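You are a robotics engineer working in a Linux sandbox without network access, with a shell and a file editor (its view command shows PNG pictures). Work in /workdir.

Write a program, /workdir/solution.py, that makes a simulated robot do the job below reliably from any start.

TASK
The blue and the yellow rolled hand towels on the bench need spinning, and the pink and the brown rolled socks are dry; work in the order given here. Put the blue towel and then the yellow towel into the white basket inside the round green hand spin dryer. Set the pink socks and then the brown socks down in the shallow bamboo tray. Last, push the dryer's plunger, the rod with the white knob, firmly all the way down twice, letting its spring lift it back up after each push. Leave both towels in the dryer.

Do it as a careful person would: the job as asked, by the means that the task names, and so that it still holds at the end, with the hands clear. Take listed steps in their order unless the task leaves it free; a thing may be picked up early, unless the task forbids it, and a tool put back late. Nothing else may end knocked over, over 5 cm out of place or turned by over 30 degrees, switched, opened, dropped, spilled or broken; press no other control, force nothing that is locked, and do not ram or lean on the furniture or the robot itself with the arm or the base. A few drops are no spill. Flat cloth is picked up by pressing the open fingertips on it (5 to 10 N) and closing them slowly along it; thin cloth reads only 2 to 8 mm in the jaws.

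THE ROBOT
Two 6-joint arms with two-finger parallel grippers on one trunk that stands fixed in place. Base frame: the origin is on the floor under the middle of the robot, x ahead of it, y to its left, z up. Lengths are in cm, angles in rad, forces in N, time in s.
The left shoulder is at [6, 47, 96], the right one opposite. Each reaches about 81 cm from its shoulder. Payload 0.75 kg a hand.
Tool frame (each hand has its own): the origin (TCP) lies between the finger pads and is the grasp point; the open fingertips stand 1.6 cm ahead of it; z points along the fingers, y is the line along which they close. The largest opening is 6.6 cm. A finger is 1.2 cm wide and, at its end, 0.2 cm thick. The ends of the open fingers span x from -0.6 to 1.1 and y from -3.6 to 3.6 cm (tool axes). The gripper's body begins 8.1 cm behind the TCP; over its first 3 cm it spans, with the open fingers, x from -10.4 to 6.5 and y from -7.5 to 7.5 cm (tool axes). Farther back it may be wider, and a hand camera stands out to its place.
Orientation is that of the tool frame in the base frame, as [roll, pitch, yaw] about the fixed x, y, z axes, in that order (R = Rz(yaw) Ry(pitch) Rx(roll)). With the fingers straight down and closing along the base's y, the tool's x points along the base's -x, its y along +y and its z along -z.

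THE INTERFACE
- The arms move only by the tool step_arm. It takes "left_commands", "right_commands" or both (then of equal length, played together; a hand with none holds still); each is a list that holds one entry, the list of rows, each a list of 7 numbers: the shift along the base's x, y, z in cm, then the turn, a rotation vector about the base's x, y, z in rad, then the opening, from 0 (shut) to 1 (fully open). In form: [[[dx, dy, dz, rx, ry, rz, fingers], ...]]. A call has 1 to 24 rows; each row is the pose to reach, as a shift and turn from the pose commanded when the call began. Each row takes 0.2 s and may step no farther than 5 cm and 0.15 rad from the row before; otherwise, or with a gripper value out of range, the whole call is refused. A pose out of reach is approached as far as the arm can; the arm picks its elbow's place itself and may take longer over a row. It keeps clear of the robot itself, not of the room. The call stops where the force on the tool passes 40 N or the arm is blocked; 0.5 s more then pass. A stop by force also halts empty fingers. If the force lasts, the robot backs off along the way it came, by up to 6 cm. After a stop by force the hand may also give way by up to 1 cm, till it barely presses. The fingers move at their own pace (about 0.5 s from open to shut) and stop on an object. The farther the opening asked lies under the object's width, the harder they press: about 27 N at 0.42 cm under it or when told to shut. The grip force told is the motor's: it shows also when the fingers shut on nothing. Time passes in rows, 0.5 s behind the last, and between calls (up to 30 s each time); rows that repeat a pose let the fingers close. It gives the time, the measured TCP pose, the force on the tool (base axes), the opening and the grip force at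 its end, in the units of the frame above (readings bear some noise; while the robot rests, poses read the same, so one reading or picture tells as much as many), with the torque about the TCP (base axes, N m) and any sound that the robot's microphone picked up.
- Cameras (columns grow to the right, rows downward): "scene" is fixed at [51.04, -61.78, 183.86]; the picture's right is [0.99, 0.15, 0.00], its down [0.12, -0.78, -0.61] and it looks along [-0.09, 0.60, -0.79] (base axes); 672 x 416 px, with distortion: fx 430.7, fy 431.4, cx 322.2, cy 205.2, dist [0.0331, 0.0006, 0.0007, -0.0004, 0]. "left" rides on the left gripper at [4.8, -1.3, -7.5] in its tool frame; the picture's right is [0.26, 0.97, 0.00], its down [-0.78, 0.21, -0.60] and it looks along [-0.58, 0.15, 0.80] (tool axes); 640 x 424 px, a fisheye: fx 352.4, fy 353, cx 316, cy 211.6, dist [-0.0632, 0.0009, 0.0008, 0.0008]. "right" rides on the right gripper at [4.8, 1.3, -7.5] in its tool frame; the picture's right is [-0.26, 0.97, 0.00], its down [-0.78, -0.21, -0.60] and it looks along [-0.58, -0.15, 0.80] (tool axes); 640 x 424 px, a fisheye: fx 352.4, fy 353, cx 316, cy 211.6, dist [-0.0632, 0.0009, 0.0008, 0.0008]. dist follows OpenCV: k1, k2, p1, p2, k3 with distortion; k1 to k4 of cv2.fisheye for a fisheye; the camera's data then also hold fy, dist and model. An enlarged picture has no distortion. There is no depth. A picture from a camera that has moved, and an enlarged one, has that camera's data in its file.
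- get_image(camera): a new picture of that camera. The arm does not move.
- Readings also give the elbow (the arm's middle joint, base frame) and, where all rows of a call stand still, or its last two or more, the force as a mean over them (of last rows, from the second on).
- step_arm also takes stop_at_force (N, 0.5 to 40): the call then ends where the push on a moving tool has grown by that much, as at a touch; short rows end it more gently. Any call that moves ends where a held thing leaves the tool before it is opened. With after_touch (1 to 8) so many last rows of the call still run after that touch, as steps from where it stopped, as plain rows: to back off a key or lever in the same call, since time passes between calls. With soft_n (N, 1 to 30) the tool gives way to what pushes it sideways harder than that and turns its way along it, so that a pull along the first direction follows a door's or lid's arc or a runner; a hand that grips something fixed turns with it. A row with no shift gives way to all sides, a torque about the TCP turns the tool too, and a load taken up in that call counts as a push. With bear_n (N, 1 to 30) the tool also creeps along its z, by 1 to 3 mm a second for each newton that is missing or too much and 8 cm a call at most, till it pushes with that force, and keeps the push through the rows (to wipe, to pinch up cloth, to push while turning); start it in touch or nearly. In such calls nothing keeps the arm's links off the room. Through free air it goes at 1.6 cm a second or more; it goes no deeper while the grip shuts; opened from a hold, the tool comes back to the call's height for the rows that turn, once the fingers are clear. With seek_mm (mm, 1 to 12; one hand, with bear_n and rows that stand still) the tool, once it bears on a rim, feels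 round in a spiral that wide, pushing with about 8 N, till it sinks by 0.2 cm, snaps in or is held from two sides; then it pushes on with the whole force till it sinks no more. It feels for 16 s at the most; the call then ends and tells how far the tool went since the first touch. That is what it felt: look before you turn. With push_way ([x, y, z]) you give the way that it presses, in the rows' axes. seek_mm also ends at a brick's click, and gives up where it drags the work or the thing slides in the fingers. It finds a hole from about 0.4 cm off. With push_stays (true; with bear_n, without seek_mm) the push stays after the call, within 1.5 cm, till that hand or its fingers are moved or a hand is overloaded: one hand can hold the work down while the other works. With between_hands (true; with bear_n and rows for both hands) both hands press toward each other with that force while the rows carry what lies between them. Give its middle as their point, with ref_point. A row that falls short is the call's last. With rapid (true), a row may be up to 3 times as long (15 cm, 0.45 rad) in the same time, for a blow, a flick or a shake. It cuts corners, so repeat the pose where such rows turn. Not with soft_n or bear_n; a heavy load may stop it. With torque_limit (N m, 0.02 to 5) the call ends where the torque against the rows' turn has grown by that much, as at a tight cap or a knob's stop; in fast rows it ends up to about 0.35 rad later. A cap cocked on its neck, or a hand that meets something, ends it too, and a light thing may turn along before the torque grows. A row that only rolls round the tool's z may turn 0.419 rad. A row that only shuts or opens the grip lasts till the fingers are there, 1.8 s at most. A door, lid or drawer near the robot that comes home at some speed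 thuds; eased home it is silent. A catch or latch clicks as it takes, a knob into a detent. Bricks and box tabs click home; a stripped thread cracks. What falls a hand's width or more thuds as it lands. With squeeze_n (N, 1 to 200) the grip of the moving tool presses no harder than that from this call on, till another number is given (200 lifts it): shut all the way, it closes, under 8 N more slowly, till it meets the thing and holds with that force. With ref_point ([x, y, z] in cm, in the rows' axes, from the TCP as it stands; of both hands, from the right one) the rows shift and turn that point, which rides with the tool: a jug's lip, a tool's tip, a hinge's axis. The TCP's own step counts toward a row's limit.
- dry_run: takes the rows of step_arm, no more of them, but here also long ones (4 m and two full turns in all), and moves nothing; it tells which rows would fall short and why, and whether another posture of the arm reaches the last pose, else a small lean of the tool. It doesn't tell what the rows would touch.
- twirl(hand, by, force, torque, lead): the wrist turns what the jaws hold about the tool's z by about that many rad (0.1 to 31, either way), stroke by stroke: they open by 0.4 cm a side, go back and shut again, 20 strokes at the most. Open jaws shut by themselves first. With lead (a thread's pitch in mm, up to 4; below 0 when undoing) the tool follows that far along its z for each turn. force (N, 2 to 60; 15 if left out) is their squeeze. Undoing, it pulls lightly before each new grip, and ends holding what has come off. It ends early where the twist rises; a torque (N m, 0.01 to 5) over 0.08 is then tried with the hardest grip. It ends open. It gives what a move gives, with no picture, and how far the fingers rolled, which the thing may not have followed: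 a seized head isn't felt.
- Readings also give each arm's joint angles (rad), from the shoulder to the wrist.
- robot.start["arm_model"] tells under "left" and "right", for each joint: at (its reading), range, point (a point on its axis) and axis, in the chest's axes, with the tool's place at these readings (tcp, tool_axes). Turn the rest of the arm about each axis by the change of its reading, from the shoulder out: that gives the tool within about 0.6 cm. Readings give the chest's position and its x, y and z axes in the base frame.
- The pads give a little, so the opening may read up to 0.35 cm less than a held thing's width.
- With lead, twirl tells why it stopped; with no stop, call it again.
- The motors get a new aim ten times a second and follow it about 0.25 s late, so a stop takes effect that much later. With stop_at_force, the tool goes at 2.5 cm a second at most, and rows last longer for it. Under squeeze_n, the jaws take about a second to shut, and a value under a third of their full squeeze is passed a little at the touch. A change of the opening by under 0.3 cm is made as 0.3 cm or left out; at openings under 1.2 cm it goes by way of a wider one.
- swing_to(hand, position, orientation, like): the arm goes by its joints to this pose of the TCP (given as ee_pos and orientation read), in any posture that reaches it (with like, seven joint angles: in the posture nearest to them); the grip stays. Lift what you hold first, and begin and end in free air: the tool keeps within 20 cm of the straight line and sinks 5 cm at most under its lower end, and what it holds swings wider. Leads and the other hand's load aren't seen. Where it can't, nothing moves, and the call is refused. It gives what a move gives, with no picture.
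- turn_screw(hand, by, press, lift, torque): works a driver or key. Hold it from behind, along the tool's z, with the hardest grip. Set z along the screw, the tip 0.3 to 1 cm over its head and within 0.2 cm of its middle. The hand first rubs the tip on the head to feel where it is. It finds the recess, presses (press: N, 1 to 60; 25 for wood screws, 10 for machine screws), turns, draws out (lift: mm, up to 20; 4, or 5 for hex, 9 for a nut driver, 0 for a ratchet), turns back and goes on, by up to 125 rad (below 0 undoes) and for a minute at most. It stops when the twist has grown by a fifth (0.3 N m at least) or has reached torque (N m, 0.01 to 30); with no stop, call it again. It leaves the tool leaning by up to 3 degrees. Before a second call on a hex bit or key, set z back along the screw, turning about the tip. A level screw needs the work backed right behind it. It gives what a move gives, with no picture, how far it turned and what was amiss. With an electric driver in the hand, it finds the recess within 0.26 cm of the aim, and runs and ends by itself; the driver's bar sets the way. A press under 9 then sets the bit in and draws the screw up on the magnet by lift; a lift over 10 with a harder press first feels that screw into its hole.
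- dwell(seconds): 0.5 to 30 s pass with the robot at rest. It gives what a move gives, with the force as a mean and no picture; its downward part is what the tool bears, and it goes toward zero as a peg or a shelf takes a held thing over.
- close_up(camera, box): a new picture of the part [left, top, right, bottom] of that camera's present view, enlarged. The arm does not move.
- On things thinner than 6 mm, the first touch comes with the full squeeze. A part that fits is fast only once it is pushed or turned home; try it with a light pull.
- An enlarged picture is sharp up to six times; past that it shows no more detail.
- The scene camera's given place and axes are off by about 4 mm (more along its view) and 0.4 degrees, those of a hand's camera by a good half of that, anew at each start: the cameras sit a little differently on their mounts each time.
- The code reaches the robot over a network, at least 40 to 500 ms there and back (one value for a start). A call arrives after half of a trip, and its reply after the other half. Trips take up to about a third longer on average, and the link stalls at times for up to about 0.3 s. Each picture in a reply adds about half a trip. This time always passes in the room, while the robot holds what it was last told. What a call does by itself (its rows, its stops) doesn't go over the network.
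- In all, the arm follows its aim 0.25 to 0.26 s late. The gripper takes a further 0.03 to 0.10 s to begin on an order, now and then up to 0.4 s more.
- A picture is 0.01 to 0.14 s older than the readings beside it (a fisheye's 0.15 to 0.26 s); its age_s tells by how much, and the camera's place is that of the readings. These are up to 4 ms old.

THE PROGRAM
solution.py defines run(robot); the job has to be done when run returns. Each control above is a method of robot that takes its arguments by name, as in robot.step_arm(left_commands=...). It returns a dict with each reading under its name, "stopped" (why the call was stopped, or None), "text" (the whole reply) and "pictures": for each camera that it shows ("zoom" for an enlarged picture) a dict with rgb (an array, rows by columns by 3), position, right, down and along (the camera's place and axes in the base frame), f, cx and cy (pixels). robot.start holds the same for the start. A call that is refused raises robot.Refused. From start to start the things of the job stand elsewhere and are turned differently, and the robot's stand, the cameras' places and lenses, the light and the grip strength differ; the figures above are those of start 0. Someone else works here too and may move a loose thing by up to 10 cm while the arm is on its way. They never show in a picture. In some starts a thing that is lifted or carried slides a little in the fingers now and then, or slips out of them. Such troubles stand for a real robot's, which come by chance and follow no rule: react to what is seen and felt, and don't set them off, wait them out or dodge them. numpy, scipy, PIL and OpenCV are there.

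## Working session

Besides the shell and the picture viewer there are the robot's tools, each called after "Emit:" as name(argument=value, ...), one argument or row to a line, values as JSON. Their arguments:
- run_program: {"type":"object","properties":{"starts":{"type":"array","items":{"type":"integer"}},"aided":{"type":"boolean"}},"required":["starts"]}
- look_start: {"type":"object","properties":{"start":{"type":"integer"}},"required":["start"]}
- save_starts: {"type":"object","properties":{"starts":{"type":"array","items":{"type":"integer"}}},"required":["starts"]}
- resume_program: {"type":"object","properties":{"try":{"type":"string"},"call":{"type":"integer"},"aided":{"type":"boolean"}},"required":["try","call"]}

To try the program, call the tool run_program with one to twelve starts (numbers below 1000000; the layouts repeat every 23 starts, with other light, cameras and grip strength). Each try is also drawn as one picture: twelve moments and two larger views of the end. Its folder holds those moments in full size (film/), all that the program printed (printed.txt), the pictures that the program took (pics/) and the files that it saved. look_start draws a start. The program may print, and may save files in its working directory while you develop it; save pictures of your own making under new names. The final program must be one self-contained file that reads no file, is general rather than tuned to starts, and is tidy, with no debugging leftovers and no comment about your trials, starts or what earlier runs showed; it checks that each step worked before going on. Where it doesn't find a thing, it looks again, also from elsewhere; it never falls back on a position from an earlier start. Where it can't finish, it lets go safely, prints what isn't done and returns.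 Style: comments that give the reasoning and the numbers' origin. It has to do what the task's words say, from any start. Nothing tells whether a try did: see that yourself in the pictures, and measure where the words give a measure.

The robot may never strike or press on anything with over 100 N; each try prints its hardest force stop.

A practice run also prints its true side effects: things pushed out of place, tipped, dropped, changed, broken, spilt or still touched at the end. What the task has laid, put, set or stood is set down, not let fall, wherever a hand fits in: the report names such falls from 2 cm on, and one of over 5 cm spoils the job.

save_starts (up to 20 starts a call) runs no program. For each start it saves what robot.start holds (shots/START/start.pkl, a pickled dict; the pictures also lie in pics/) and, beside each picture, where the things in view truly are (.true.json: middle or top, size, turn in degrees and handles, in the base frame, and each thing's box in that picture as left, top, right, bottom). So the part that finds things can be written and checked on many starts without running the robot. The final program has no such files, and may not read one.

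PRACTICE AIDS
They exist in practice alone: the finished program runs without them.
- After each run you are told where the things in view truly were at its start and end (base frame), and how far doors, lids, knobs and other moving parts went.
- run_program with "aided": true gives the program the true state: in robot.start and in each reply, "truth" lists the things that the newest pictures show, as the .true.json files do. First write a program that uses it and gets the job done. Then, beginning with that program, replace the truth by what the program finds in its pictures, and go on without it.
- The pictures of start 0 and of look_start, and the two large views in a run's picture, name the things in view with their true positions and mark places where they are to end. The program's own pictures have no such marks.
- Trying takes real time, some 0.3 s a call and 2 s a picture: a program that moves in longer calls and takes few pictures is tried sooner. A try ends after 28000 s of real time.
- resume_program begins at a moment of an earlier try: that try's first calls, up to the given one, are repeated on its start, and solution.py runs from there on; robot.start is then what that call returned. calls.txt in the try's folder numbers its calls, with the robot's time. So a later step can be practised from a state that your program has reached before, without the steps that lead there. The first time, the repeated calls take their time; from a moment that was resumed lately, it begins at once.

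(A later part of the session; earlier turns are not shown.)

```bash
cd /workdir/dev; cat src/30_model.py src/40_plan.py
```

```text
# ---------------------------------------------------------------- the arms' geometry

SIDES = ("left", "right")
OPENING, FINGERTIP = 6.6, 1.6
CAMERA = {"left": np.array([4.8, -1.3, -7.5]), "right": np.array([4.8, 1.3, -7.5])}      # in the tool frame
# Link lengths and joint ranges as robot.start["arm_model"] gives them. The upper arm is cranked
# by CRANK, so the elbow is straight at that angle; it is kept 0.22 rad short of straight.
SHOULDER = {"left": np.array([6.0, 47.0, 96.0]), "right": np.array([6.0, -47.0, 96.0])}
UPPER_ARM, FOREARM, WRIST_TO_TCP, CRANK = 30.59, 30.0, 19.97, 0.196
JOINT_LOW = np.array([-2.0, -1.2, CRANK + 0.22, -2.6, 0.25, -2.95])     # joint 5: clear of the wrist's singularity
JOINT_HIGH = np.array([2.0, 1.17, 2.6, 2.6, 2.12, 2.95])


def forward(side, joints):
    """The TCP, the tool's axes, the wrist and the elbow, for an array of joint angles."""
    q = np.moveaxis(np.asarray(joints, float), -1, 0)
    waist = about(2, q[0])
    elbow = SHOULDER[side] + UPPER_ARM * (waist @ about(1, q[1] + CRANK))[..., 2]
    forearm = waist @ about(1, q[1] + q[2]) @ about(2, q[3])
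    wrist = elbow + FOREARM * forearm[..., 2]
    axes = forearm @ about(1, q[4]) @ about(2, q[5])
    return wrist + WRIST_TO_TCP * axes[..., 2], axes, wrist, elbow


def inverse(side, position, axes):
    """Joint angles with the elbow up, and by how much (cm, or tenths of a rad) the pose is beyond the arm."""
    wrist = position - WRIST_TO_TCP * axes[..., 2] - SHOULDER[side]
    span = np.linalg.norm(wrist, axis=-1)
    bend = np.arccos(np.clip((span ** 2 - UPPER_ARM ** 2 - FOREARM ** 2) / (2 * UPPER_ARM * FOREARM), -1, 1))
    waist = bearing(wrist)
    shoulder = (np.arccos(wrist[..., 2] / span) - CRANK
                - np.arctan2(FOREARM * np.sin(bend), UPPER_ARM + FOREARM * np.cos(bend)))
    rest = np.swapaxes(about(2, waist) @ about(1, shoulder + bend + CRANK), -1, -2) @ axes
    joints = np.stack([waist, shoulder, bend + CRANK, np.arctan2(rest[..., 1, 2], rest[..., 0, 2]),
                       np.arccos(np.clip(rest[..., 2, 2], -1, 1)),
                       np.arctan2(rest[..., 2, 1], -rest[..., 2, 0])], -1)
    beyond = np.abs(joints - np.clip(joints, JOINT_LOW, JOINT_HIGH)).sum(-1)
    return joints, 10 * beyond + np.maximum(span - UPPER_ARM - FOREARM, 0)


def finger_spheres(width):
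    """Spheres (x, y, z, radius in the tool frame) that cover both fingers, measured from their outline."""
    one = np.array([[0.25, 0.1, 1.15, 0.5], [0.2, 0.3, 0.0, 0.8], [0.1, 0.5, -1.4, 1.1],
                    [-0.8, 0.8, -3.2, 1.1], [0.8, 0.8, -3.2, 1.1], [-1.6, 1.0, -5.3, 1.3], [1.6, 1.0, -5.3, 1.3]])
    one[:, 1] += width / 2
    return np.concatenate([one, one * [1, -1, 1, 1]])


def palm_spheres(side):
    """The same for the rail, the motors, the camera block (at -x) and the fisheye (at +x)."""
    rail = [[0, y, -8.2, 2.0] for y in (-6.0, -3.5, 3.5, 6.0)]
    return np.array(rail + [[0, 0, -9.8, 3.4], [0, 0, -12.5, 3.6], [0, 0, -15.5, 4.0],
                            [-4.8, 0, -12.0, 1.8], [-8.6, -0.9, -11.6, 2.5], [-8.6, 0.9, -11.6, 2.5],
                            [5.3, 1.4 if side == "right" else -1.4, -8.2, 1.4]])


class Body:
    """One arm as spheres: the roll that it holds (given in the tool frame), fingers, palm and links."""

    FOREARM_RADII = np.array([3.6, 3.5, 3.6, 4.0, 3.8, 3.2, 3.0, 3.0, 3.4, 4.0])    # from the wrist back

    def __init__(self, arm, width, load=None):
        self.side, self.shift, self.twist, self.easy_bend = arm.side, arm.shift, arm.twist, arm.easy_bend
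        held = np.zeros((0, 4)) if load is None else np.insert(
            roll_spheres(load.centre, load.axis, load.radius, load.half), 3, load.radius, axis=1)
        hand = np.concatenate([held, finger_spheres(width), palm_spheres(arm.side)])
        self.local = hand[:, :3]
        self.radii = np.concatenate([hand[:, 3], self.FOREARM_RADII, [3.5, 3.5]]).astype(np.float32)
        # 0 for the roll, 1 for the fingers, 2 for the rest.
        self.part = np.searchsorted([len(held), len(held) + 14], np.arange(len(self.radii)), "right")

    def joints_for(self, position, axes):
        return inverse(self.side, position - self.shift, self.twist.T @ axes)

    def centres(self, joints):
        tcp, axes, _, elbow = forward(self.side, joints)
        tcp, axes, elbow = (tcp + self.shift)[..., None, :], self.twist @ axes, (elbow + self.shift)[..., None, :]
        wrist = tcp - WRIST_TO_TCP * axes[..., None, :, 2]
        return np.concatenate([
            tcp + self.local @ np.swapaxes(axes, -1, -2),
            wrist + (elbow - wrist) * np.linspace(0, 1, len(self.FOREARM_RADII))[:, None],
            elbow + (SHOULDER[self.side] - elbow) * np.array([[0.2], [0.4]])], -2).astype(np.float32)

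    def crowding(self, joints, obstacles, room):
        """A cost for having less than the wanted `room`, and for folding the arm onto itself."""
        centres = self.centres(joints)
        # The camera block stands 8.4 cm ahead of the wrist and 8.6 cm beside the tool's axis.
        bend, roll = joints[..., 4], joints[..., 5]
        block_to_forearm = np.sqrt(np.maximum(
            8.4 ** 2 + 8.6 ** 2 - np.maximum(-8.4 * np.cos(bend) - 8.6 * np.sin(bend) * np.cos(roll), 0) ** 2, 0))
        hand_to_waist = np.linalg.norm((centres[..., :len(self.local), :] - SHOULDER[self.side])[..., :2], axis=-1)
        return (sum(lack(gaps, wanted[self.part], weight)
                    for gaps, wanted, weight in zip(obstacles.gaps(centres, self.radii), room, (1, 2, 4)))
                + 3 * np.maximum(7.5 - block_to_forearm, 0) ** 2 + np.maximum(16 - hand_to_waist.min(-1), 0) ** 2)

    def cost_at(self, position, axes, obstacles, room):
        joints, excess = self.joints_for(position, axes)
        straightness = np.maximum(self.easy_bend - joints[..., 2], 0)
        return 30 * excess + 10 * straightness ** 2 + self.crowding(joints, obstacles, room)


def roll_spheres(centre, axis, radius, half):
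    """The centres of five spheres of the roll's own radius."""
    return centre[..., None, :] + axis[..., None, :] * (half - radius / 2) * np.linspace(-1, 1, 5)[:, None]


def sphere_distance(points, centres, radii):
    """Each point's distance from the nearest of these spheres."""
    squares = ((points ** 2).sum(-1)[..., None] + (centres ** 2).sum(-1)[..., None, :]
               - 2 * points @ np.swapaxes(centres, -1, -2))
    return (np.sqrt(np.maximum(squares, 0)) - radii).min(-1)


def lack(gaps, wanted, weight):
    """The cost of the worst gap: mild for a tight one, steep for an overlap."""
    return weight * np.maximum(wanted - gaps, 0).max(-1) ** 2 + 15 * np.maximum(np.minimum(wanted, 0) - gaps, 0).max(-1)


class Obstacles:
    """What an arm has to keep clear of, as distances from its spheres."""

    def __init__(self, tub, plunger_bearing, tray, rolls, other_arm=None, knob=True):
        self.tub, self.tray, self.rolls, self.other_arm, self.knob = tub[:2], tray, rolls, other_arm, knob
        self.outward = heading(plunger_bearing)[:2]
        # The appliances stand behind the things of the job, so nothing reaches far past these.
        self.back = max([tub[0] + TUB_RADIUS, tray[0] + TRAY_HALF[1]] + [r.centre[0] for r in rolls]) + 12

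    def gaps(self, points, radii):
        """Each sphere's distance from the rigid things, from the light ones, and from the floor under it."""
        x, y, z = points[..., 0] - self.tub[0], points[..., 1] - self.tub[1], points[..., 2]
        r = np.hypot(x, y)
        taper = (BASKET_RADIUS - BASKET_FLOOR_RADIUS) / (BASKET_TOP - BASKET_FLOOR)
        inner = BASKET_FLOOR_RADIUS + taper * (np.minimum(z, BASKET_TOP) - BASKET_FLOOR) - 0.2
        rigid = np.minimum(corner_distance(np.maximum(inner - r, r - TUB_RADIUS), z - BASKET_TOP),
                           corner_distance(np.abs(r - TUB_RADIUS + 0.3) - 0.3, z - TUB_TOP))
        along, across = x * self.outward[0] + y * self.outward[1], y * self.outward[0] - x * self.outward[1]
        from_rod = np.hypot(along - PLUNGER_OFFSET, across)
        rigid = np.minimum(rigid, corner_distance(from_rod - 1.3 * HOUSING_HALF, z - HOUSING_TOP))
        if self.knob:
            rigid = np.minimum(rigid, corner_distance(from_rod - KNOB_RADIUS, z - KNOB_TOP))
        # The drain spout stands 4.4 cm out of the tub's foot, opposite the plunger.
        spout = corner_distance(np.hypot(along + 15, across) - 2.3, z - BENCH_Z - 4)
        rigid = np.minimum(rigid, self.back - points[..., 0])
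        if self.other_arm is not None:
            rigid = np.minimum(rigid, sphere_distance(points, *self.other_arm))
        in_tray = np.abs((points[..., :2] - self.tray[:2]) @ about(2, self.tray[2])[:2, :2]) - TRAY_HALF
        from_edge = corner_distance(in_tray[..., 0], in_tray[..., 1])
        light = np.minimum(spout, corner_distance(np.abs(from_edge + 0.3) - 0.3, z - TRAY_TOP))
        for roll in self.rolls:
            light = np.minimum(light, roll.distance(points))
        floor = np.where(r < TUB_RADIUS, BASKET_FLOOR, np.where(from_edge < 0, TRAY_FLOOR, BENCH_Z))
        return rigid - radii, light - radii, z - floor - radii


# ---------------------------------------------------------------- planning

# The room wanted from rigid things, light things and the floor (rows) for the held roll, the fingers
# and the rest of the arm (columns). The soft arm stops within 1 cm of its aim and trails by 2 cm on the way.
WORKING_ROOM = np.array([[1.2, 1.2, 3.0], [1.5, 1.0, 1.5], [-9.0, 0.5, 2.0]], np.float32)
GRASPING_ROOM = np.array([[1.2, 1.2, 3.0], [1.5, 1.0, 1.5], [-9.0, 0.4, 1.2]], np.float32)
HOVERING_ROOM = np.array([[2.5, 3.0, 3.0], [2.5, 2.5, 3.0], [3.0, 3.0, 3.0]], np.float32)
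TRAVELLING_ROOM = np.array([[3.5, 4.0, 4.0], [3.0, 3.0, 3.0], [3.0, 3.0, 3.0]], np.float32)
LOOKING_ROOM = np.array([[7.0] * 3, [8.0] * 3, [15.0] * 3], np.float32)
HOPELESS = 30.0         # a plan's cost from which it is out of reach or runs into something
AWKWARD = 8.0           # a plan's cost from which the hand lies flat or is cramped
RELAY_COST = 4.0        # laying a roll down on the way is worth avoiding at the price of a slightly awkward grasp
RAKING_WIDTH = 1.5      # the fingers' gap for drawing a roll along with both tips
ANY_ANGLE = (-np.pi, np.pi)
RANDOM = np.random.default_rng(0)


def minimise(cost, bounds, near=None, count=4000):
    """A random search that narrows around its best samples; `cost` takes one array for each variable.
    With `near`, an earlier plan is only adjusted."""
    low, high = np.array(bounds, float).T
    size = high - low
    least, most = np.array([(-np.inf, np.inf) if bound is ANY_ANGLE else bound for bound in bounds]).T
    if near is None:
        # A third of the samples are drawn toward the middle of the bounds, where the plain solutions lie.
        pull = np.minimum(RANDOM.uniform(0, 3, (count, 1)), 1)
        samples = (low + high) / 2 + pull * size * RANDOM.uniform(-0.5, 0.5, (count, len(low)))
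    else:
        samples = np.clip(near + size * 0.04 * RANDOM.normal(size=(300, len(low))), least, most)
        samples[0] = near

    def costs_of(values):
        return cost(*values.T) + (0 if near is None else 30 * (((values - near) / size) ** 2).sum(1))

    costs = costs_of(samples)
    for spread in 0.1 * 0.68 ** np.arange(0 if near is None else 3, 9):
        best = np.argsort(costs)[:16]
        fresh = np.repeat(samples[best], 20, 0) + size * spread * RANDOM.normal(size=(320, len(low)))
        fresh = np.clip(fresh, least, most)
        samples, costs = np.concatenate([samples[best], fresh]), np.concatenate([costs[best], costs_of(fresh)])
    return samples[costs.argmin()], costs.min()


def beyond(value, limit):
    return np.maximum(np.abs(value) - limit, 0)


def drawn_back(position, axes, distance):
    return position - np.asarray(distance)[..., None] * axes[..., 2], axes


class Hold(namedtuple("Hold", "offset rise pitch")):
    """How a roll sits in the fingers: the TCP's offset along its axis and rise above it, and the tool's pitch."""

    def tool_pose(self, centre, frame, lean):
        """The TCP and axes for a roll that runs along the frame's x, with the hand leaning about the roll."""
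        frame = frame @ about(0, np.pi + lean)
        offset, rise = np.asarray(self.offset)[..., None], np.asarray(self.rise)[..., None]
        return centre + offset * frame[..., 0] - rise * frame[..., 2], frame @ about(1, self.pitch)

    def load(self, colour):
        """The roll in the tool frame."""
        back = about(1, -self.pitch)
        return Cylinder(back @ [-self.offset, 0, self.rise], back[:, 0], *ROLL_SIZE[colour])


def plan_view(arm, target, tub, obstacles, tried=()):
    """A pose from which the hand's camera looks steeply at a point, from none of the directions tried."""
    body = arm.body()

    def sight(azimuth, slant):
        return about(2, azimuth) @ about(1, np.pi - slant)

    def pose(azimuth, slant, spin, distance):
        # The fingers leave the picture free around the line 0.45 rad from the tool's z.
        frame = sight(azimuth, slant)
        axes = frame @ about(2, spin) @ about(1, 0.45)
        return target - np.asarray(distance)[..., None] * frame[..., 2] - axes @ CAMERA[arm.side], axes

    def cost(azimuth, slant, spin, distance):
        position, axes = pose(azimuth, slant, spin, distance)
        rays = sight(azimuth, slant)[..., 2]
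        total = body.cost_at(position, axes, obstacles, LOOKING_ROOM) + 3 * slant ** 2 + ((distance - 34) / 8) ** 2
        total += 0.3 * ((body.joints_for(position, axes)[0] - arm.joints) ** 2).sum(1)
        if tub.distance(target) > 0:
            behind_tub = tub.distance(target - rays[:, None] * np.arange(8, 40, 4)[:, None]).min(1)
            total += 0.2 * np.maximum(7 - behind_tub, 0) ** 2
            spacing = 0.6
        else:
            # The tub's rim hides the near part of the basket's floor unless the view is almost straight down.
            at_rim = target + rays * (TUB_TOP - target[2]) / rays[:, 2:] - tub.centre
            total += 0.25 * beyond(np.hypot(at_rim[:, 0], at_rim[:, 1]), 3) ** 2
            spacing = 0.25
        return total + sum(12 * np.maximum(1 - np.linalg.norm(rays - ray, axis=1) / spacing, 0) for ray in tried)

    values, total = minimise(cost, [ANY_ANGLE, (0, 1.1), ANY_ANGLE, (26, 55)])
    return SimpleNamespace(cost=total, pose=pose(*values), ray=sight(*values[:2])[:, 2])


class Grasping:
    """Ways to grasp a lying roll that runs along the bearing `way`."""

    def __init__(self, arm, radius, obstacles):
        self.body, self.obstacles, self.slack = Body(arm, OPENING), obstacles, OPENING / 2 - radius - 0.25

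    def poses(self, centre, way, skew, lean, offset, rise, pitch):
        """The poses with the roll squeezed, with the open fingers round it, and over it.

        A leaning hand keeps its lower finger close to the roll, since the bench leaves that finger no other room.
        """
        position, axes = Hold(0, rise, pitch).tool_pose(centre + np.asarray(offset)[..., None] * heading(way),
                                                        about(2, way + skew), lean)
        aside = self.slack * np.clip((np.abs(lean) - 0.25) / 0.4, 0, 1) * np.sign(axes[..., 2, 1])
        around = position + np.asarray(aside)[..., None] * axes[..., 1], axes
        return (position, axes), around, drawn_back(*around, np.minimum(8 / np.abs(axes[..., 2, 2]), 10))

    def cost(self, centre, way, skew, lean, offset, rise, pitch):
        """Best is an upright hand, square to the roll and at its middle."""
        _, around, hover = self.poses(centre, way, skew, lean, offset, rise, pitch)
        return (self.body.cost_at(*around, self.obstacles, GRASPING_ROOM) + self.body.cost_at(*hover, self.obstacles, WORKING_ROOM)
                + 4 * lean ** 2 + 1.5 * pitch ** 2 + 20 * skew ** 2 + 3 * (rise - 0.2) ** 2 + 0.15 * offset ** 2)


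def cramping(offset, pitch):
    """About what a hold adds to the cost of a release in the basket, whose rim leaves a pitched hand little room."""
    return 15 * beyond(pitch, 0.6) ** 2 + 3 * np.abs(pitch * offset)


def plan_grasp(arm, roll, obstacles, way, for_basket, near=None):
    """A grasp across the lying roll, with the tool's x roughly along the bearing `way`."""
    grasping, reach = Grasping(arm, roll.radius, obstacles), roll.half - 1.5
    way = bearing(roll.axis * np.sign(roll.axis @ heading(way)))

    def cost(skew, lean, offset, rise, pitch):
        return grasping.cost(roll.centre, way, skew, lean, offset, rise, pitch) + for_basket * cramping(offset, pitch)

    values, _ = minimise(cost, [(-0.45, 0.45), (-0.8, 0.8), (-reach, reach), (0, 1.0), (-1.3, 1.3)], near)
    shut, pose, hover = grasping.poses(roll.centre, way, *values)
    hold = Hold(*values[2:])
    clear = roll.radius / max(np.cos(hold.pitch), 0.6) + FINGERTIP + 0.8 - hold.rise
    # Fingertips that hardly get past the roll's axis squeeze it out.
    shallow = FINGERTIP - hold.rise < 0.75
    return SimpleNamespace(cost=grasping.cost(roll.centre, way, *values), values=values, way=way, hold=hold, shallow=shallow,
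                           shut=shut, pose=pose, poised=drawn_back(*pose, clear), hover=hover)


def plan_rake(arm, roll, obstacles, near=None):
    """How nearly shut fingers can reach over a far roll, dent its top and draw it toward the arm."""
    body = Body(arm, RAKING_WIDTH)
    across = np.cross(roll.axis, UP)
    outward = across * np.sign(across @ (roll.centre - SHOULDER[arm.side]))

    def poses(skew, tilt, spin, offset, over, height, stroke):
        axes = about(2, bearing(-outward) + skew) @ about(0, np.pi) @ about(1, -tilt) @ about(2, spin)
        tip = roll.centre + np.stack([offset, over, height], -1) @ [roll.axis, outward, UP]
        start, end = (drawn_back(p, axes, FINGERTIP) for p in (tip, tip - np.multiply.outer(stroke, outward)))
        return drawn_back(*start, 10), (start[0] + UP * 3, axes), start, end

    def cost(skew, tilt, spin, offset, over, height, stroke):
        hover, above, start, end = poses(skew, tilt, spin, offset, over, height, stroke)
        gaps = roll.distance(body.centres(body.joints_for(*start)[0])) - body.radii
        drawn = roll.centre - np.multiply.outer(stroke, outward)
        rigid, light, _ = obstacles.gaps(roll_spheres(drawn, roll.axis, roll.radius, roll.half), roll.radius)
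        return (sum(body.cost_at(*pose, obstacles, GRASPING_ROOM) for pose in (hover, above, start, end)) / 2
                + 20 * (gaps[:, body.part == 1].min(1) + 0.7) ** 2 + lack(gaps[:, body.part == 2], 1.0, 4)
                + lack(rigid, 4.0, 1) + lack(light, 2.0, 2)
                + 2 * height + np.maximum(3 - over, 0) + 0.3 * offset ** 2 + 2 * skew ** 2 + spin ** 2 + 0.5 * (10 - stroke))

    values, total = minimise(cost, [(-1.2, 1.2), (0.2, 1.3), (-1.2, 1.2), (-3.5, 3.5), (1.0, 5.0), (0, 2.5), (3, 10)], near)
    hover, above, start, end = poses(*values)
    return SimpleNamespace(cost=total, values=values, hover=hover, above=above, start=start, end=end)


def release_width(colour):
    """Wide enough to free the roll; a wider hand has less room in the basket."""
    return min(2 * ROLL_SIZE[colour][0] + 1.0, OPENING)


class Laying:
    """Ways to lay a held roll down at (x, y) from a point of a floor.

    The pitch may differ somewhat from the hold's: the roll pivots in the soft pinch as its lower end lands.
    """

    def __init__(self, arm, colour, hold, origin, obstacles):
        self.body, self.hold, self.obstacles = Body(arm, release_width(colour)), hold, obstacles
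        self.radius, self.half = ROLL_SIZE[colour]
        self.origin = origin + UP * self.radius

    def centre(self, x, y):
        return self.origin + np.stack([x, y, 0 * x], -1)

    def poses(self, x, y, yaw, lean, pitch):
        position, axes = self.hold._replace(pitch=pitch).tool_pose(self.centre(x, y) + UP * 0.3, about(2, yaw), lean)
        # A leaning hand that rose straight up would roll the roll away with its lower finger.
        return (position, axes), (position - 4 * (axes @ about(1, -pitch))[..., 2], axes)

    def cost(self, x, y, yaw, lean, pitch):
        down, above = self.poses(x, y, yaw, lean, pitch)
        rigid, light, _ = self.obstacles.gaps(roll_spheres(self.centre(x, y), heading(yaw), self.radius, self.half),
                                              self.radius)
        pivoting = pitch - self.hold.pitch
        return (np.maximum(*(self.body.cost_at(*pose, self.obstacles, WORKING_ROOM) for pose in (down, above)))
                + lack(rigid, 1.2, 1) + lack(light, 1.5, 2) + 2 * lean ** 2 + 5 * pivoting ** 2 + 30 * beyond(pivoting, 0.45))

    def best(self, cost, reach, further_bounds, near, count):
        """The plan of least `cost`, which takes the five variables above and further ones."""
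        values, total = minimise(cost, [(-reach, reach), (-reach, reach), ANY_ANGLE, (-0.6, 0.6), (-1.0, 1.0),
                                        *further_bounds], near, count)
        down, above = self.poses(*values[:5])
        return SimpleNamespace(cost=total, values=values, pose=down, above=above,
                               roll=Cylinder(self.centre(*values[:2]), heading(values[2]), self.radius, self.half))


def plan_release(arm, colour, hold, site, obstacles, near=None):
    """Where and how to lay a held roll down within a site; the first of a pair leaves a place beside it."""
    laying = Laying(arm, colour, hold, site.middle, obstacles)

    def cost(x, y, yaw, lean, pitch, next_lean):
        total = laying.cost(x, y, yaw, lean, pitch)
        if site.empty:
            across = y * np.cos(yaw) - x * np.sin(yaw)
            beside = laying.cost(x + 2 * across * np.sin(yaw), y - 2 * across * np.cos(yaw), yaw, next_lean, pitch)
            total = (total + beside) / 2 + 4 * np.maximum(laying.radius + 1.1 - np.abs(across), 0) ** 2
        return total + 0.02 * (x ** 2 + y ** 2)

    return laying.best(cost, site.reach, [(-0.6, 0.6)], near, 4000)


def plan_relay(giver, taker, colour, hold, site, obstacles, near=None):
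    """Where on the bench one hand can lay a held roll down so that the `taker` gets a good grasp on it."""
    laying = Laying(giver, colour, hold, site.middle, obstacles)
    grasping = Grasping(taker, laying.radius, obstacles)

    def cost(x, y, yaw, lean, pitch, flip, taker_lean, offset, taker_pitch):
        centre = laying.centre(x, y)
        total = (laying.cost(x, y, yaw, lean, pitch)
                 + grasping.cost(centre, yaw + np.pi * (flip > 0), 0, taker_lean, offset, 0.2, taker_pitch))
        # The roll may land a little off.
        light = obstacles.gaps(roll_spheres(centre, heading(yaw), laying.radius, laying.half), laying.radius)[1]
        return total + lack(light, 3.0, 0.5) + (colour in TOWELS) * cramping(offset, taker_pitch)

    return laying.best(cost, site.reach, [(-1, 1), (-0.6, 0.6), (-3, 3), (-1.0, 1.0)], near, 12000)


def plan_entry(arm, release, height, obstacles):
    """A pose at about this height over the place of release, turned as little from it as the reach allows."""
    body = arm.body()

    def pose(x, y, z, rx, ry):
        return (np.stack([x, y, z], -1) + [*release.pose[0][:2], height],
                about(0, rx) @ about(1, ry) @ release.pose[1])

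    def cost(x, y, z, rx, ry):
        return (body.cost_at(*pose(x, y, z, rx, ry), obstacles, HOVERING_ROOM)
                + 0.05 * (x ** 2 + y ** 2) + 0.2 * z ** 2 + 5 * (rx ** 2 + ry ** 2))

    return pose(*minimise(cost, [(-8, 8), (-8, 8), (-2, 5), (-0.9, 0.9), (-0.9, 0.9)], count=1000)[0])


def plan_push(arm, knob_top, obstacles):
    """The tool's axes for pushing the knob down with shut fingers, and how far beside its middle they press.

    At the end of the stroke the fingers stand in the 3.5 cm between the rod and the tub's wall. One that
    came to rest on the rim would feel like the plunger's stop, so they keep more room than elsewhere.
    """
    body = Body(arm, 0.0)

    def pose(yaw, pitch, x, y, height):
        return drawn_back(knob_top + np.stack([x, y, 0 * x + height], -1),
                          about(2, yaw) @ about(0, np.pi) @ about(1, pitch), FINGERTIP)

    def cost(yaw, pitch, x, y):
        over, down = (pose(yaw, pitch, x, y, height) for height in (5, -PLUNGER_TRAVEL))
        joints = body.joints_for(*down)[0]
        rigid = obstacles.gaps(body.centres(joints), body.radii)[0]
        return (sum(body.cost_at(*end, obstacles, WORKING_ROOM) for end in (over, down))
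                + lack(rigid[:, body.part == 1], 2.5, 2) + 6 * pitch ** 2 + (x ** 2 + y ** 2) ** 2
                + 0.1 * ((joints - arm.joints) ** 2).sum(1))

    values, total = minimise(cost, [ANY_ANGLE, (-0.9, 0.9), (-1.1, 1.1), (-1.1, 1.1)], count=2000)
    return SimpleNamespace(cost=total, axes=pose(*values, 0)[1], aside=np.append(values[2:], 0))


def plan_route(body, start, goal, obstacles):
    """Joint angles along a short curve that keeps clear of things, and the deepest overlap on it.

    The curve is the straight one in the joints, bent at its first and its last third.
    """
    def curve(bends, count):
        t = np.linspace(0, 1, count)[:, None]
        return np.clip(start + (goal - start) * t + 6.75 * t * (1 - t) * (
            bends[..., None, :6] * (1 - t) + bends[..., None, 6:] * t),
            np.minimum(JOINT_LOW, start), np.maximum(JOINT_HIGH, start))

    def cost(*bends, count=16):
        joints = curve(np.stack(bends, -1), count)
        lengths = (np.linalg.norm(np.diff(forward(body.side, joints)[0], axis=1), axis=-1)
                   + 5 * np.linalg.norm(np.diff(joints, axis=1), axis=-1))
        crowding = body.crowding(joints, obstacles, TRAVELLING_ROOM)
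        return (lengths * (0.25 + (crowding[:, 1:] + crowding[:, :-1]) / 2)).sum(1) + 3 * np.square(bends).sum(0)

    bends = np.zeros(12)
    if body.crowding(curve(bends, 30), obstacles, TRAVELLING_ROOM).max() > 0.3:
        limits = np.array([0.3, 0.5, 0.6, 0.4, 0.6, 0.4] * 2)
        # The search samples each curve coarsely, so its result has to hold up on finer samples.
        options = np.linspace(0, 1, 5)[:, None] * minimise(cost, np.stack([-limits, limits], 1), count=1000)[0]
        bends = options[cost(*options.T, count=60).argmin()]
    joints = curve(bends, 60)
    gaps = np.min(obstacles.gaps(body.centres(joints), body.radii), axis=(0, 2))
    return joints, max(min(gaps[0], gaps[-1], 0) - gaps.min(), 0)
```

```bash
cd /workdir/dev; cat src/50_arm.py; sed -n 1,300p src/60_job.py
```

```text
# ---------------------------------------------------------------- moving

class Setback(Exception):
    """A step didn't work out; the job looks again and tries anew."""


class Link:
    """The robot and its latest readings."""

    def __init__(self, robot):
        self.robot, self.readings = robot, robot.start

    def call(self, control, **arguments):
        try:
            reply = getattr(self.robot, control)(**arguments)
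        except self.robot.Refused as refusal:
            raise Setback(f"{control} was refused: {refusal}") from None
        if "left_width" in reply:
            self.readings = reply
        return reply


# By how much each joint stays behind its command in the way that it moves; fitted to readings in free air.
FRICTION_LAG = np.array([0.0033, 0.018, 0.0075, 0.005, 0.0055, 0.003])
SQUEEZE = 18.0          # holds a roll of 40 g many times over, and leaves it round enough to lie as it is laid


def sag(side, joints):
    """What the command needs on top of the joint angles to carry the arm's weight; from the same fit."""
    reach = np.linalg.norm((forward(side, joints)[2] - SHOULDER[side])[:2])
    return np.array([0, -0.0005 * reach, -0.0056, 0, 0, 0])


class Arm:
    """One arm. Poses are true ones: `shift` and `twist`, found with its camera, lead there from the readings."""

    def __init__(self, link, side):
        self.link, self.side = link, side
        self.shift, self.twist = np.zeros(3), np.eye(3)
        self.home = self.joints
        self.aim = self.home + sag(side, self.home)
        self.way = np.zeros(6)                  # for each joint, -1 to 1: the way that it last moved
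        self.opening = self.width
        self.colour = self.hold = None          # the roll in the fingers
        self.corrections = []                   # joints, shift and twist from earlier looks
        # The straighter the elbow, the larger a force the joints' friction reads as: 30 N at this angle.
        self.easy_bend = 0.92

    @property
    def joints(self):
        # The third reading belongs to no joint, and the left arm counts its rolling joints the other way.
        mirror = -1 if self.side == "left" else 1
        return np.delete(self.link.readings[f"{self.side}_joint angles"], 2) * [mirror, 1, 1, mirror, 1, mirror]

    @property
    def width(self):
        return self.link.readings[f"{self.side}_width"]

    @property
    def force(self):
        return np.linalg.norm(self.link.readings[f"{self.side}_wrist_force"])

    @property
    def pose(self):
        position, axes, _, _ = forward(self.side, self.joints)
        return position + self.shift, self.twist @ axes

    @property
    def at_home(self):
        return np.abs(self.joints - self.home).max() < 0.1

    def body(self):
        return Body(self, self.width, self.hold.load(self.colour) if self.colour else None)

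    def recall_correction(self):
        """The readings' error depends on the posture, so the looks from like postures tell most about it."""
        joints, shifts, twists = zip(*self.corrections)
        weights = (0.2 + ((np.array(joints) - self.joints)[:, :5] ** 2).sum(1)) ** -2
        self.shift = np.average(shifts, 0, weights)
        self.twist = Rotation.from_matrix(twists).mean(weights).as_matrix()

    def send(self, aims, **options):
        """Command these joint angles, one in each row."""
        for rows in np.array_split(aims, -(-len(aims) // 23)):
            start, start_axes, _, _ = forward(self.side, self.aim)
            positions, axes, _, _ = forward(self.side, rows)
            commands = np.column_stack([positions - start, turn_between(start_axes, axes),
                                        np.full(len(rows), min(self.opening / OPENING, 1.0))])
            stopped = self.link.call("step_arm", **{f"{self.side}_commands": [commands.tolist()]}, **options)["stopped"]
            self.aim = self.joints if stopped else rows[-1]
            if stopped:
                if self.joints[2] < self.easy_bend:
                    self.easy_bend = min(self.easy_bend + 0.1, 1.2)
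                raise Setback(stopped)

    def follow(self, path, pace):
        """Go along finely spaced joint angles at `pace` cm a row, aiming ahead by what the soft joints lag."""
        unexplained = self.aim - self.joints - sag(self.side, self.joints) - FRICTION_LAG * self.way
        aims = [self.aim]
        for before, joints in zip(path, path[1:]):
            self.way = np.clip(self.way + (joints - before) / 0.003, -1, 1)
            # What the lag had beyond its model is taken to hold nearby only.
            fading = np.exp(-((joints - path[0]) ** 2).sum())
            aims.append(joints + sag(self.side, joints) + FRICTION_LAG * self.way + fading * unexplained)
        aims = np.clip(aims, JOINT_LOW - 0.1, JOINT_HIGH + [0.1, 0.05, 0.1, 0.1, 0.07, 0.1])
        positions, axes, _, _ = forward(self.side, aims)
        rows = np.append(0, np.cumsum(np.maximum(np.linalg.norm(np.diff(positions, axis=0), axis=1) / pace,
                                                 np.linalg.norm(turn_between(axes[:-1], axes[1:]), axis=1) / 0.13)))
        marks = np.linspace(0, rows[-1], int(rows[-1]) + 2)[1:]
        self.send(np.column_stack([np.interp(marks, rows, angles) for angles in aims.T]))

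    def travel(self, goal, obstacles, pace=3.5):
        """Go to these joint angles round what is in the way."""
        path, overlap = plan_route(self.body(), self.joints, goal, obstacles)
        if overlap > 0.8:
            raise Setback(f"the {self.side} arm has no free way")
        self.follow(path, pace)

    def joints_at(self, pose):
        joints, excess = self.body().joints_for(*pose)
        if excess.max() > 2:
            raise Setback(f"the {self.side} arm can't reach there")
        return np.clip(joints, JOINT_LOW, JOINT_HIGH)

    def travel_to(self, pose, obstacles, pace=3.5):
        self.travel(self.joints_at(pose), obstacles, pace)

    def move_to(self, pose, pace=1.5):
        """Go straight to a pose nearby."""
        (start, start_axes), (position, axes) = self.pose, pose
        t = np.linspace(0, 1, 12)[:, None]
        path = self.joints_at((start + t * (position - start), turn(t * turn_between(start_axes, axes)) @ start_axes))
        path[0] = self.joints
        self.follow(path, pace)

    def settle_at(self, pose, within):
        """Go straight there, and make up for what the joints' friction has left."""
        for _ in range(3):
            self.move_to(pose, 1.2)
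            if np.linalg.norm(self.pose[0] - pose[0]) < within:
                return True
        return False

    def press_down(self, distance, pace):
        """Lower the command evenly, whatever the hand meets."""
        position, axes, _, _ = forward(self.side, self.aim)
        drops = np.linspace(0, distance, int(np.ceil(distance / pace)) + 1)[1:, None]
        self.send(inverse(self.side, position - UP * drops, axes)[0])

    def set_fingers(self, opening):
        self.opening = opening
        self.send(self.aim[None], squeeze_n=SQUEEZE)


# ---------------------------------------------------------------- what is known about the bench

# How far a hand may truly be from where it is thought to be. At first this includes
# the scene camera's error, since all places are kept in that camera's terms.
Doubt = namedtuple("Doubt", "shift turn")
FIRST_DOUBT, NEW_POSTURE_DOUBT, SAME_POSTURE_DOUBT = Doubt(1.5, 0.06), Doubt(0.6, 0.04), Doubt(0.3, 0.015)
HOLDING_DOUBT = Doubt(0.5, 0.02)        # a held roll leaves too little of the picture for a large correction
BEARINGS = np.radians(np.arange(360.0))
# Evidence for the tray: it scores 5 to 8 in full view; one of its sides and some grain score about 3 at most.
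TRAY_FOUND, TRAY_CONFIRMED = 4.0, 3.0


def apart(first, second):
    return np.linalg.norm((first - second)[:2])


def well_seen(point, camera):
    """From afar and at a flat angle, a hand's camera can't tell how far off a thing is."""
    distance = np.linalg.norm(point - camera)
    return distance < 20 or distance < min(60, 2.4 * (camera[2] - point[2]))


class Bench:
    """Where the things are, kept up to date from the pictures."""

    def __init__(self, link, arms):
        self.link, self.arms = link, arms
        self.overview = self.tub = self.tray = self.between = None
        self.tones = {camera: [] for camera in ("scene", *SIDES)}
        self.plunger_votes = np.zeros(len(BEARINGS))
        self.rolls, self.unsure = {}, {"tray", *ROLL_SIZE}

    @property
    def plunger_bearing(self):
        return BEARINGS[self.plunger_votes.argmax()]

    @property
    def plunger_found(self):
        """Whether the best bearing leads all others by as much as one plain view of the housing gives."""
        elsewhere = np.cos(BEARINGS - self.plunger_bearing) < np.cos(0.45)
        return self.plunger_votes.max() > self.plunger_votes[elsewhere].max() + 1

    @property
    def knob_top(self):
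        return np.append(self.tub.centre[:2], KNOB_TOP) + PLUNGER_OFFSET * heading(self.plunger_bearing)

    @property
    def tray_middle(self):
        return np.append(self.tray[:2], TRAY_FLOOR)

    @property
    def basket_middle(self):
        return np.append(self.tub.centre[:2], BASKET_FLOOR)

    def loose_colours(self):
        return [colour for colour in ROLL_SIZE if all(arm.colour != colour for arm in self.arms)]

    def obstacles(self, arm=None, without=None, knob=True):
        """What stands in the way; with an arm given, the other arm too unless it is at home."""
        others = [other for other in self.arms if arm not in (None, other) and not other.at_home]
        spheres = (others[0].body().centres(others[0].joints), others[0].body().radii) if others else None
        # A finger may brush a roll that lies in the basket or the tray, so such a roll counts as thinner.
        rolls = [Cylinder(roll.centre, roll.axis, roll.radius - 0.7 * self.in_place(colour), roll.half)
                 for colour, roll in self.rolls.items() if colour in self.loose_colours() and colour != without]
        return Obstacles(self.tub.centre, self.plunger_bearing, self.tray, rolls, spheres, knob)

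    def in_place(self, colour):
        if colour in self.unsure or colour not in self.loose_colours():
            return False
        roll = self.rolls[colour]
        if colour in TOWELS:
            return apart(roll.centre, self.tub.centre) < BASKET_RADIUS + 1
        ends = roll.centre + np.outer([1, -1], roll.half * roll.axis) - self.tray_middle
        return bool((np.abs(ends @ about(2, self.tray[2]))[:, :2] < TRAY_HALF - 0.3).all())

    def site(self, colour):
        """Where this roll belongs."""
        pair, middle, reach = (TOWELS, self.basket_middle, 5.5) if colour in TOWELS else (SOCKS, self.tray_middle, 6.5)
        return SimpleNamespace(middle=middle, reach=reach, empty=not any(map(self.in_place, pair)),
                               entry=TUB_TOP + 5 if colour in TOWELS else TRAY_TOP + 10)

    def note_free_stretch(self, front):
        """The bench between tub and tray, from 5.5 cm behind its front edge on."""
        middle = np.array([front + 5.5 + 12, (self.tub.centre[1] + self.tray[1]) / 2, BENCH_Z])
        self.between = SimpleNamespace(middle=middle, reach=12, empty=False, entry=BENCH_Z + 11)

    def picture(self, camera, **box):
        reply = self.link.call("close_up" if box else "get_image", camera=camera, **box)
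        return Picture(reply["pictures"]["zoom" if box else camera], self.tones[camera])

    def scene_picture(self, middle=None, span=0):
        """A new picture from the fixed camera; enlarged to a square of the bench, if one is given."""
        if middle is None:
            self.overview = self.picture("scene")
            return self.overview
        corners = self.overview.project(middle + span * np.array([[1, 1, 0], [1, -1, 0], [-1, 1, 0], [-1, -1, 0]]))
        box = np.concatenate([corners.min(0), corners.max(0)]).clip(0, np.tile(self.overview.size, 2))
        return self.picture("scene", box=box.round().tolist())

    def hand_picture(self, arm):
        picture = self.picture(arm.side)
        position, axes, _, _ = forward(arm.side, arm.joints)
        picture.hide_fingers(position, axes, arm.width)
        picture.shift(position, arm.shift, Rotation.from_matrix(arm.twist).as_rotvec())
        return picture

    def note_tub(self, picture):
        tub, share = find_tub(picture)
        if tub is not None and (self.tub is None or (share > 0.4 and apart(tub.centre, self.tub.centre) > 2)):
            self.unsure.update(colour for colour in TOWELS if self.in_place(colour))
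            self.tub = tub
            self.doubt_plunger()
            self.note_plunger(picture)

    def doubt_plunger(self):
        """Keep the plunger's bearing as a guess only, which the next good view overrules."""
        self.plunger_votes = 0.2 * np.maximum(self.plunger_votes - self.plunger_votes.max(), -1)

    def note_plunger(self, picture):
        self.plunger_votes += plunger_agreement(picture, self.tub, BEARINGS)

    def note_tray(self, picture, middle=None, span=25):
        """Look for the tray around its last place, or around `middle`; a new place needs the stronger evidence."""
        tray, evidence = find_tray(picture, self.tray if middle is None else middle, span)
        moved = self.tray is None or apart(tray, self.tray) > 3
        if evidence > (TRAY_FOUND if moved else TRAY_CONFIRMED):
            if moved:
                self.unsure.update([colour for colour in SOCKS if self.in_place(colour)])
            self.tray = tray
            self.unsure.discard("tray")

    def sight_rolls(self, picture):
        """The rolls in a picture. One whose place is sure may have been moved by 10 cm, if it shows clearly."""
        sightings = {}
        for colour in self.loose_colours():
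            known = self.rolls.get(colour)
            seen = find_roll(picture, colour, self.tub, known)
            if seen and (colour in self.unsure or apart(seen.roll.centre, known.centre) < (14 if seen.clear else 4.5)):
                sightings[colour] = seen
        return sightings

    def note_rolls(self, picture, sightings, placed):
        """Take over the places measured in a picture, and doubt those that show bare bench."""
        for colour in self.loose_colours():
            known = self.rolls.get(colour)
            if colour in placed:
                if sightings[colour].clear:
                    self.unsure.discard(colour)
                if sightings[colour].clear or colour in self.unsure or apart(placed[colour].centre, known.centre) < 2.5:
                    self.rolls[colour] = placed[colour]
            elif colour not in sightings and colour not in self.unsure:
                if picture.sample(picture.masks["wood"], known.core()).all():
                    self.unsure.add(colour)

    def glance(self):
        """Check with the scene camera whether someone has moved anything."""
        picture = self.scene_picture((self.basket_middle + self.tray_middle) / 2, 42)
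        self.note_tub(picture)
        sightings = self.sight_rolls(picture)
        # A hand's camera measures better, so only what is new is taken from this one.
        self.note_rolls(picture, sightings, {
            colour: seen.roll for colour, seen in sightings.items()
            if colour in self.unsure or apart(seen.roll.centre, self.rolls[colour].centre) > 3})
        return picture

    def look(self, arm, doubt=NEW_POSTURE_DOUBT, target=None):
        """Take a hand's picture, and correct the hand's pose and the rolls' places by it.
        The `target` is a roll that the hand points at, so it is measured from any angle."""
        if not arm.corrections:
            doubt = FIRST_DOUBT
        elif doubt != SAME_POSTURE_DOUBT:
            arm.recall_correction()
        picture, pivot = self.hand_picture(arm), arm.pose[0]
        sightings = {colour: seen for colour, seen in self.sight_rolls(picture).items()
                     if colour == target or well_seen(seen.roll.centre, picture.origin)}
        marks = {colour: roll for colour, roll in self.rolls.items() if colour not in self.unsure}
        offset, twist, placed = register(picture, pivot, self.tub, marks, sightings, doubt)
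        arm.shift, arm.twist = arm.shift + offset, turn(twist) @ arm.twist
        picture.shift(pivot, offset, twist)
        if not arm.colour:
            arm.corrections.append((arm.joints, arm.shift, arm.twist))
            self.note_plunger(picture)
        self.note_rolls(picture, sightings, placed)
        return picture


# ---------------------------------------------------------------- the job

ATTEMPTS = 7
# In cm a row. The basket makes about 7 turns for each cm of the stroke, so this gives some 300 turns
# a minute. From 380 on, a towel would roll up the flaring wall and could fly out.
PUSH_PACE = 0.32


class Job:
    def __init__(self, robot):
        self.link = Link(robot)
        self.arms = [Arm(self.link, side) for side in SIDES]
        self.bench = Bench(self.link, self.arms)
        self.views = []             # what was looked at lately, and along which ray
        self.wariness = {}          # for each arm, a factor on a grasp's cost that grows when one misses
        self.shifts = self.pushes = 0
        # The arm that best lays the present roll in its place, and the cost of passing the roll to it.
        self.taker, self.relay_cost, self.relayed = None, RELAY_COST, np.inf

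    def other(self, arm):
        return self.arms[1 - self.arms.index(arm)]

    def holder(self):
        return next((arm for arm in self.arms if arm.colour), None)

    def go_home(self, arm):
        if not arm.at_home:
            arm.travel(arm.home, self.bench.obstacles(arm))

    def travel(self, arm, pose):
        """Bring a hand to a pose, with the other arm out of the way."""
        self.go_home(self.other(arm))
        if not arm.colour:
            arm.opening = OPENING
        arm.travel_to(pose, self.bench.obstacles(arm))

    def inspect(self, target, arm=None):
        """Look at a place from above, with the given arm or the better placed one, from a new direction."""
        tried = [ray for place, ray in self.views if apart(place, target) < 8]
        arm, view = min(((arm, plan_view(arm, target, self.bench.tub, self.bench.obstacles(), tried))
                         for arm in ([arm] if arm else self.arms)), key=lambda option: option[1].cost)
        self.views.append((target, view.ray))
        self.travel(arm, view.pose)
        return self.bench.look(arm)

    def survey(self):
        """Find the dryer and the tray; if the scene camera doesn't show them, the hands look round."""
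        bench, everywhere = self.bench, np.array([50.0, 15.0, BENCH_Z])

        def pictures():
            yield bench.scene_picture()
            yield bench.scene_picture(everywhere, 50)
            # At their home height the hands pass over all that stands on the bench.
            for swing in (0.0, 0.5, 0.9, 0.0):
                for arm in self.arms:
                    inward = np.array([-swing * np.sign(SHOULDER[arm.side][1]), 0, 0, 0, 0, 0])
                    arm.follow(np.linspace(arm.joints, arm.home + inward, 20), 3.5)
                    yield bench.hand_picture(arm)
                yield bench.scene_picture(everywhere, 50)

        for picture in pictures():
            bench.note_tub(picture)
            if "tray" in bench.unsure:
                bench.note_tray(picture, everywhere, 45)
            if bench.tub is not None and "tray" not in bench.unsure:
                picture = bench.glance()
                bench.note_plunger(picture)
                bench.note_free_stretch(find_front(picture, bench.tub, bench.tray))
                return
        raise Setback("the dryer or the tray is nowhere to be seen")

    def locate_plunger(self):
        """The tub may hide the plunger from the scene camera; then a hand looks at its likeliest place."""
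        for _ in range(4):
            if not self.bench.plunger_found:
                self.inspect(self.bench.knob_top)

    def locate_tray(self):
        """Make sure of the tray's place: by the scene camera, else from above, else by a new survey."""
        bench = self.bench
        bench.note_tray(bench.scene_picture(bench.tray_middle, 26))
        for _ in range(2):
            if "tray" in bench.unsure:
                bench.note_tray(self.inspect(bench.tray_middle))
        if "tray" in bench.unsure:
            for arm in self.arms:
                self.go_home(arm)
            self.survey()

    def locate(self, colour):
        """Make sure of a roll's place: by the scene camera, else from above its last place and all over the bench."""
        bench = self.bench
        bench.glance()
        between = bench.between.middle
        places = [None, None, between, bench.basket_middle, None, bench.tray_middle - [15, 0, 0],
                  between + [15, 0, 0], None, between - [15, 0, 0]]
        for place in places:
            if colour not in bench.unsure:
                return
            if place is not None or colour in bench.rolls:
                self.inspect(bench.rolls[colour].centre if place is None else place)
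        if colour in bench.unsure:
            raise Setback(f"the {colour} roll is nowhere to be seen")

    def check_in(self, arm):
        """Before an arm first goes near anything, its camera finds out where the hand truly is. Tells if it just did."""
        if arm.corrections:
            return False
        tub, tray = self.bench.basket_middle, self.bench.tray_middle
        target = tub + UP * 10 if arm.side == "right" else (tub + 2 * tray) / 3 - [8, 0, 0]
        self.inspect(target, arm)
        return True
```

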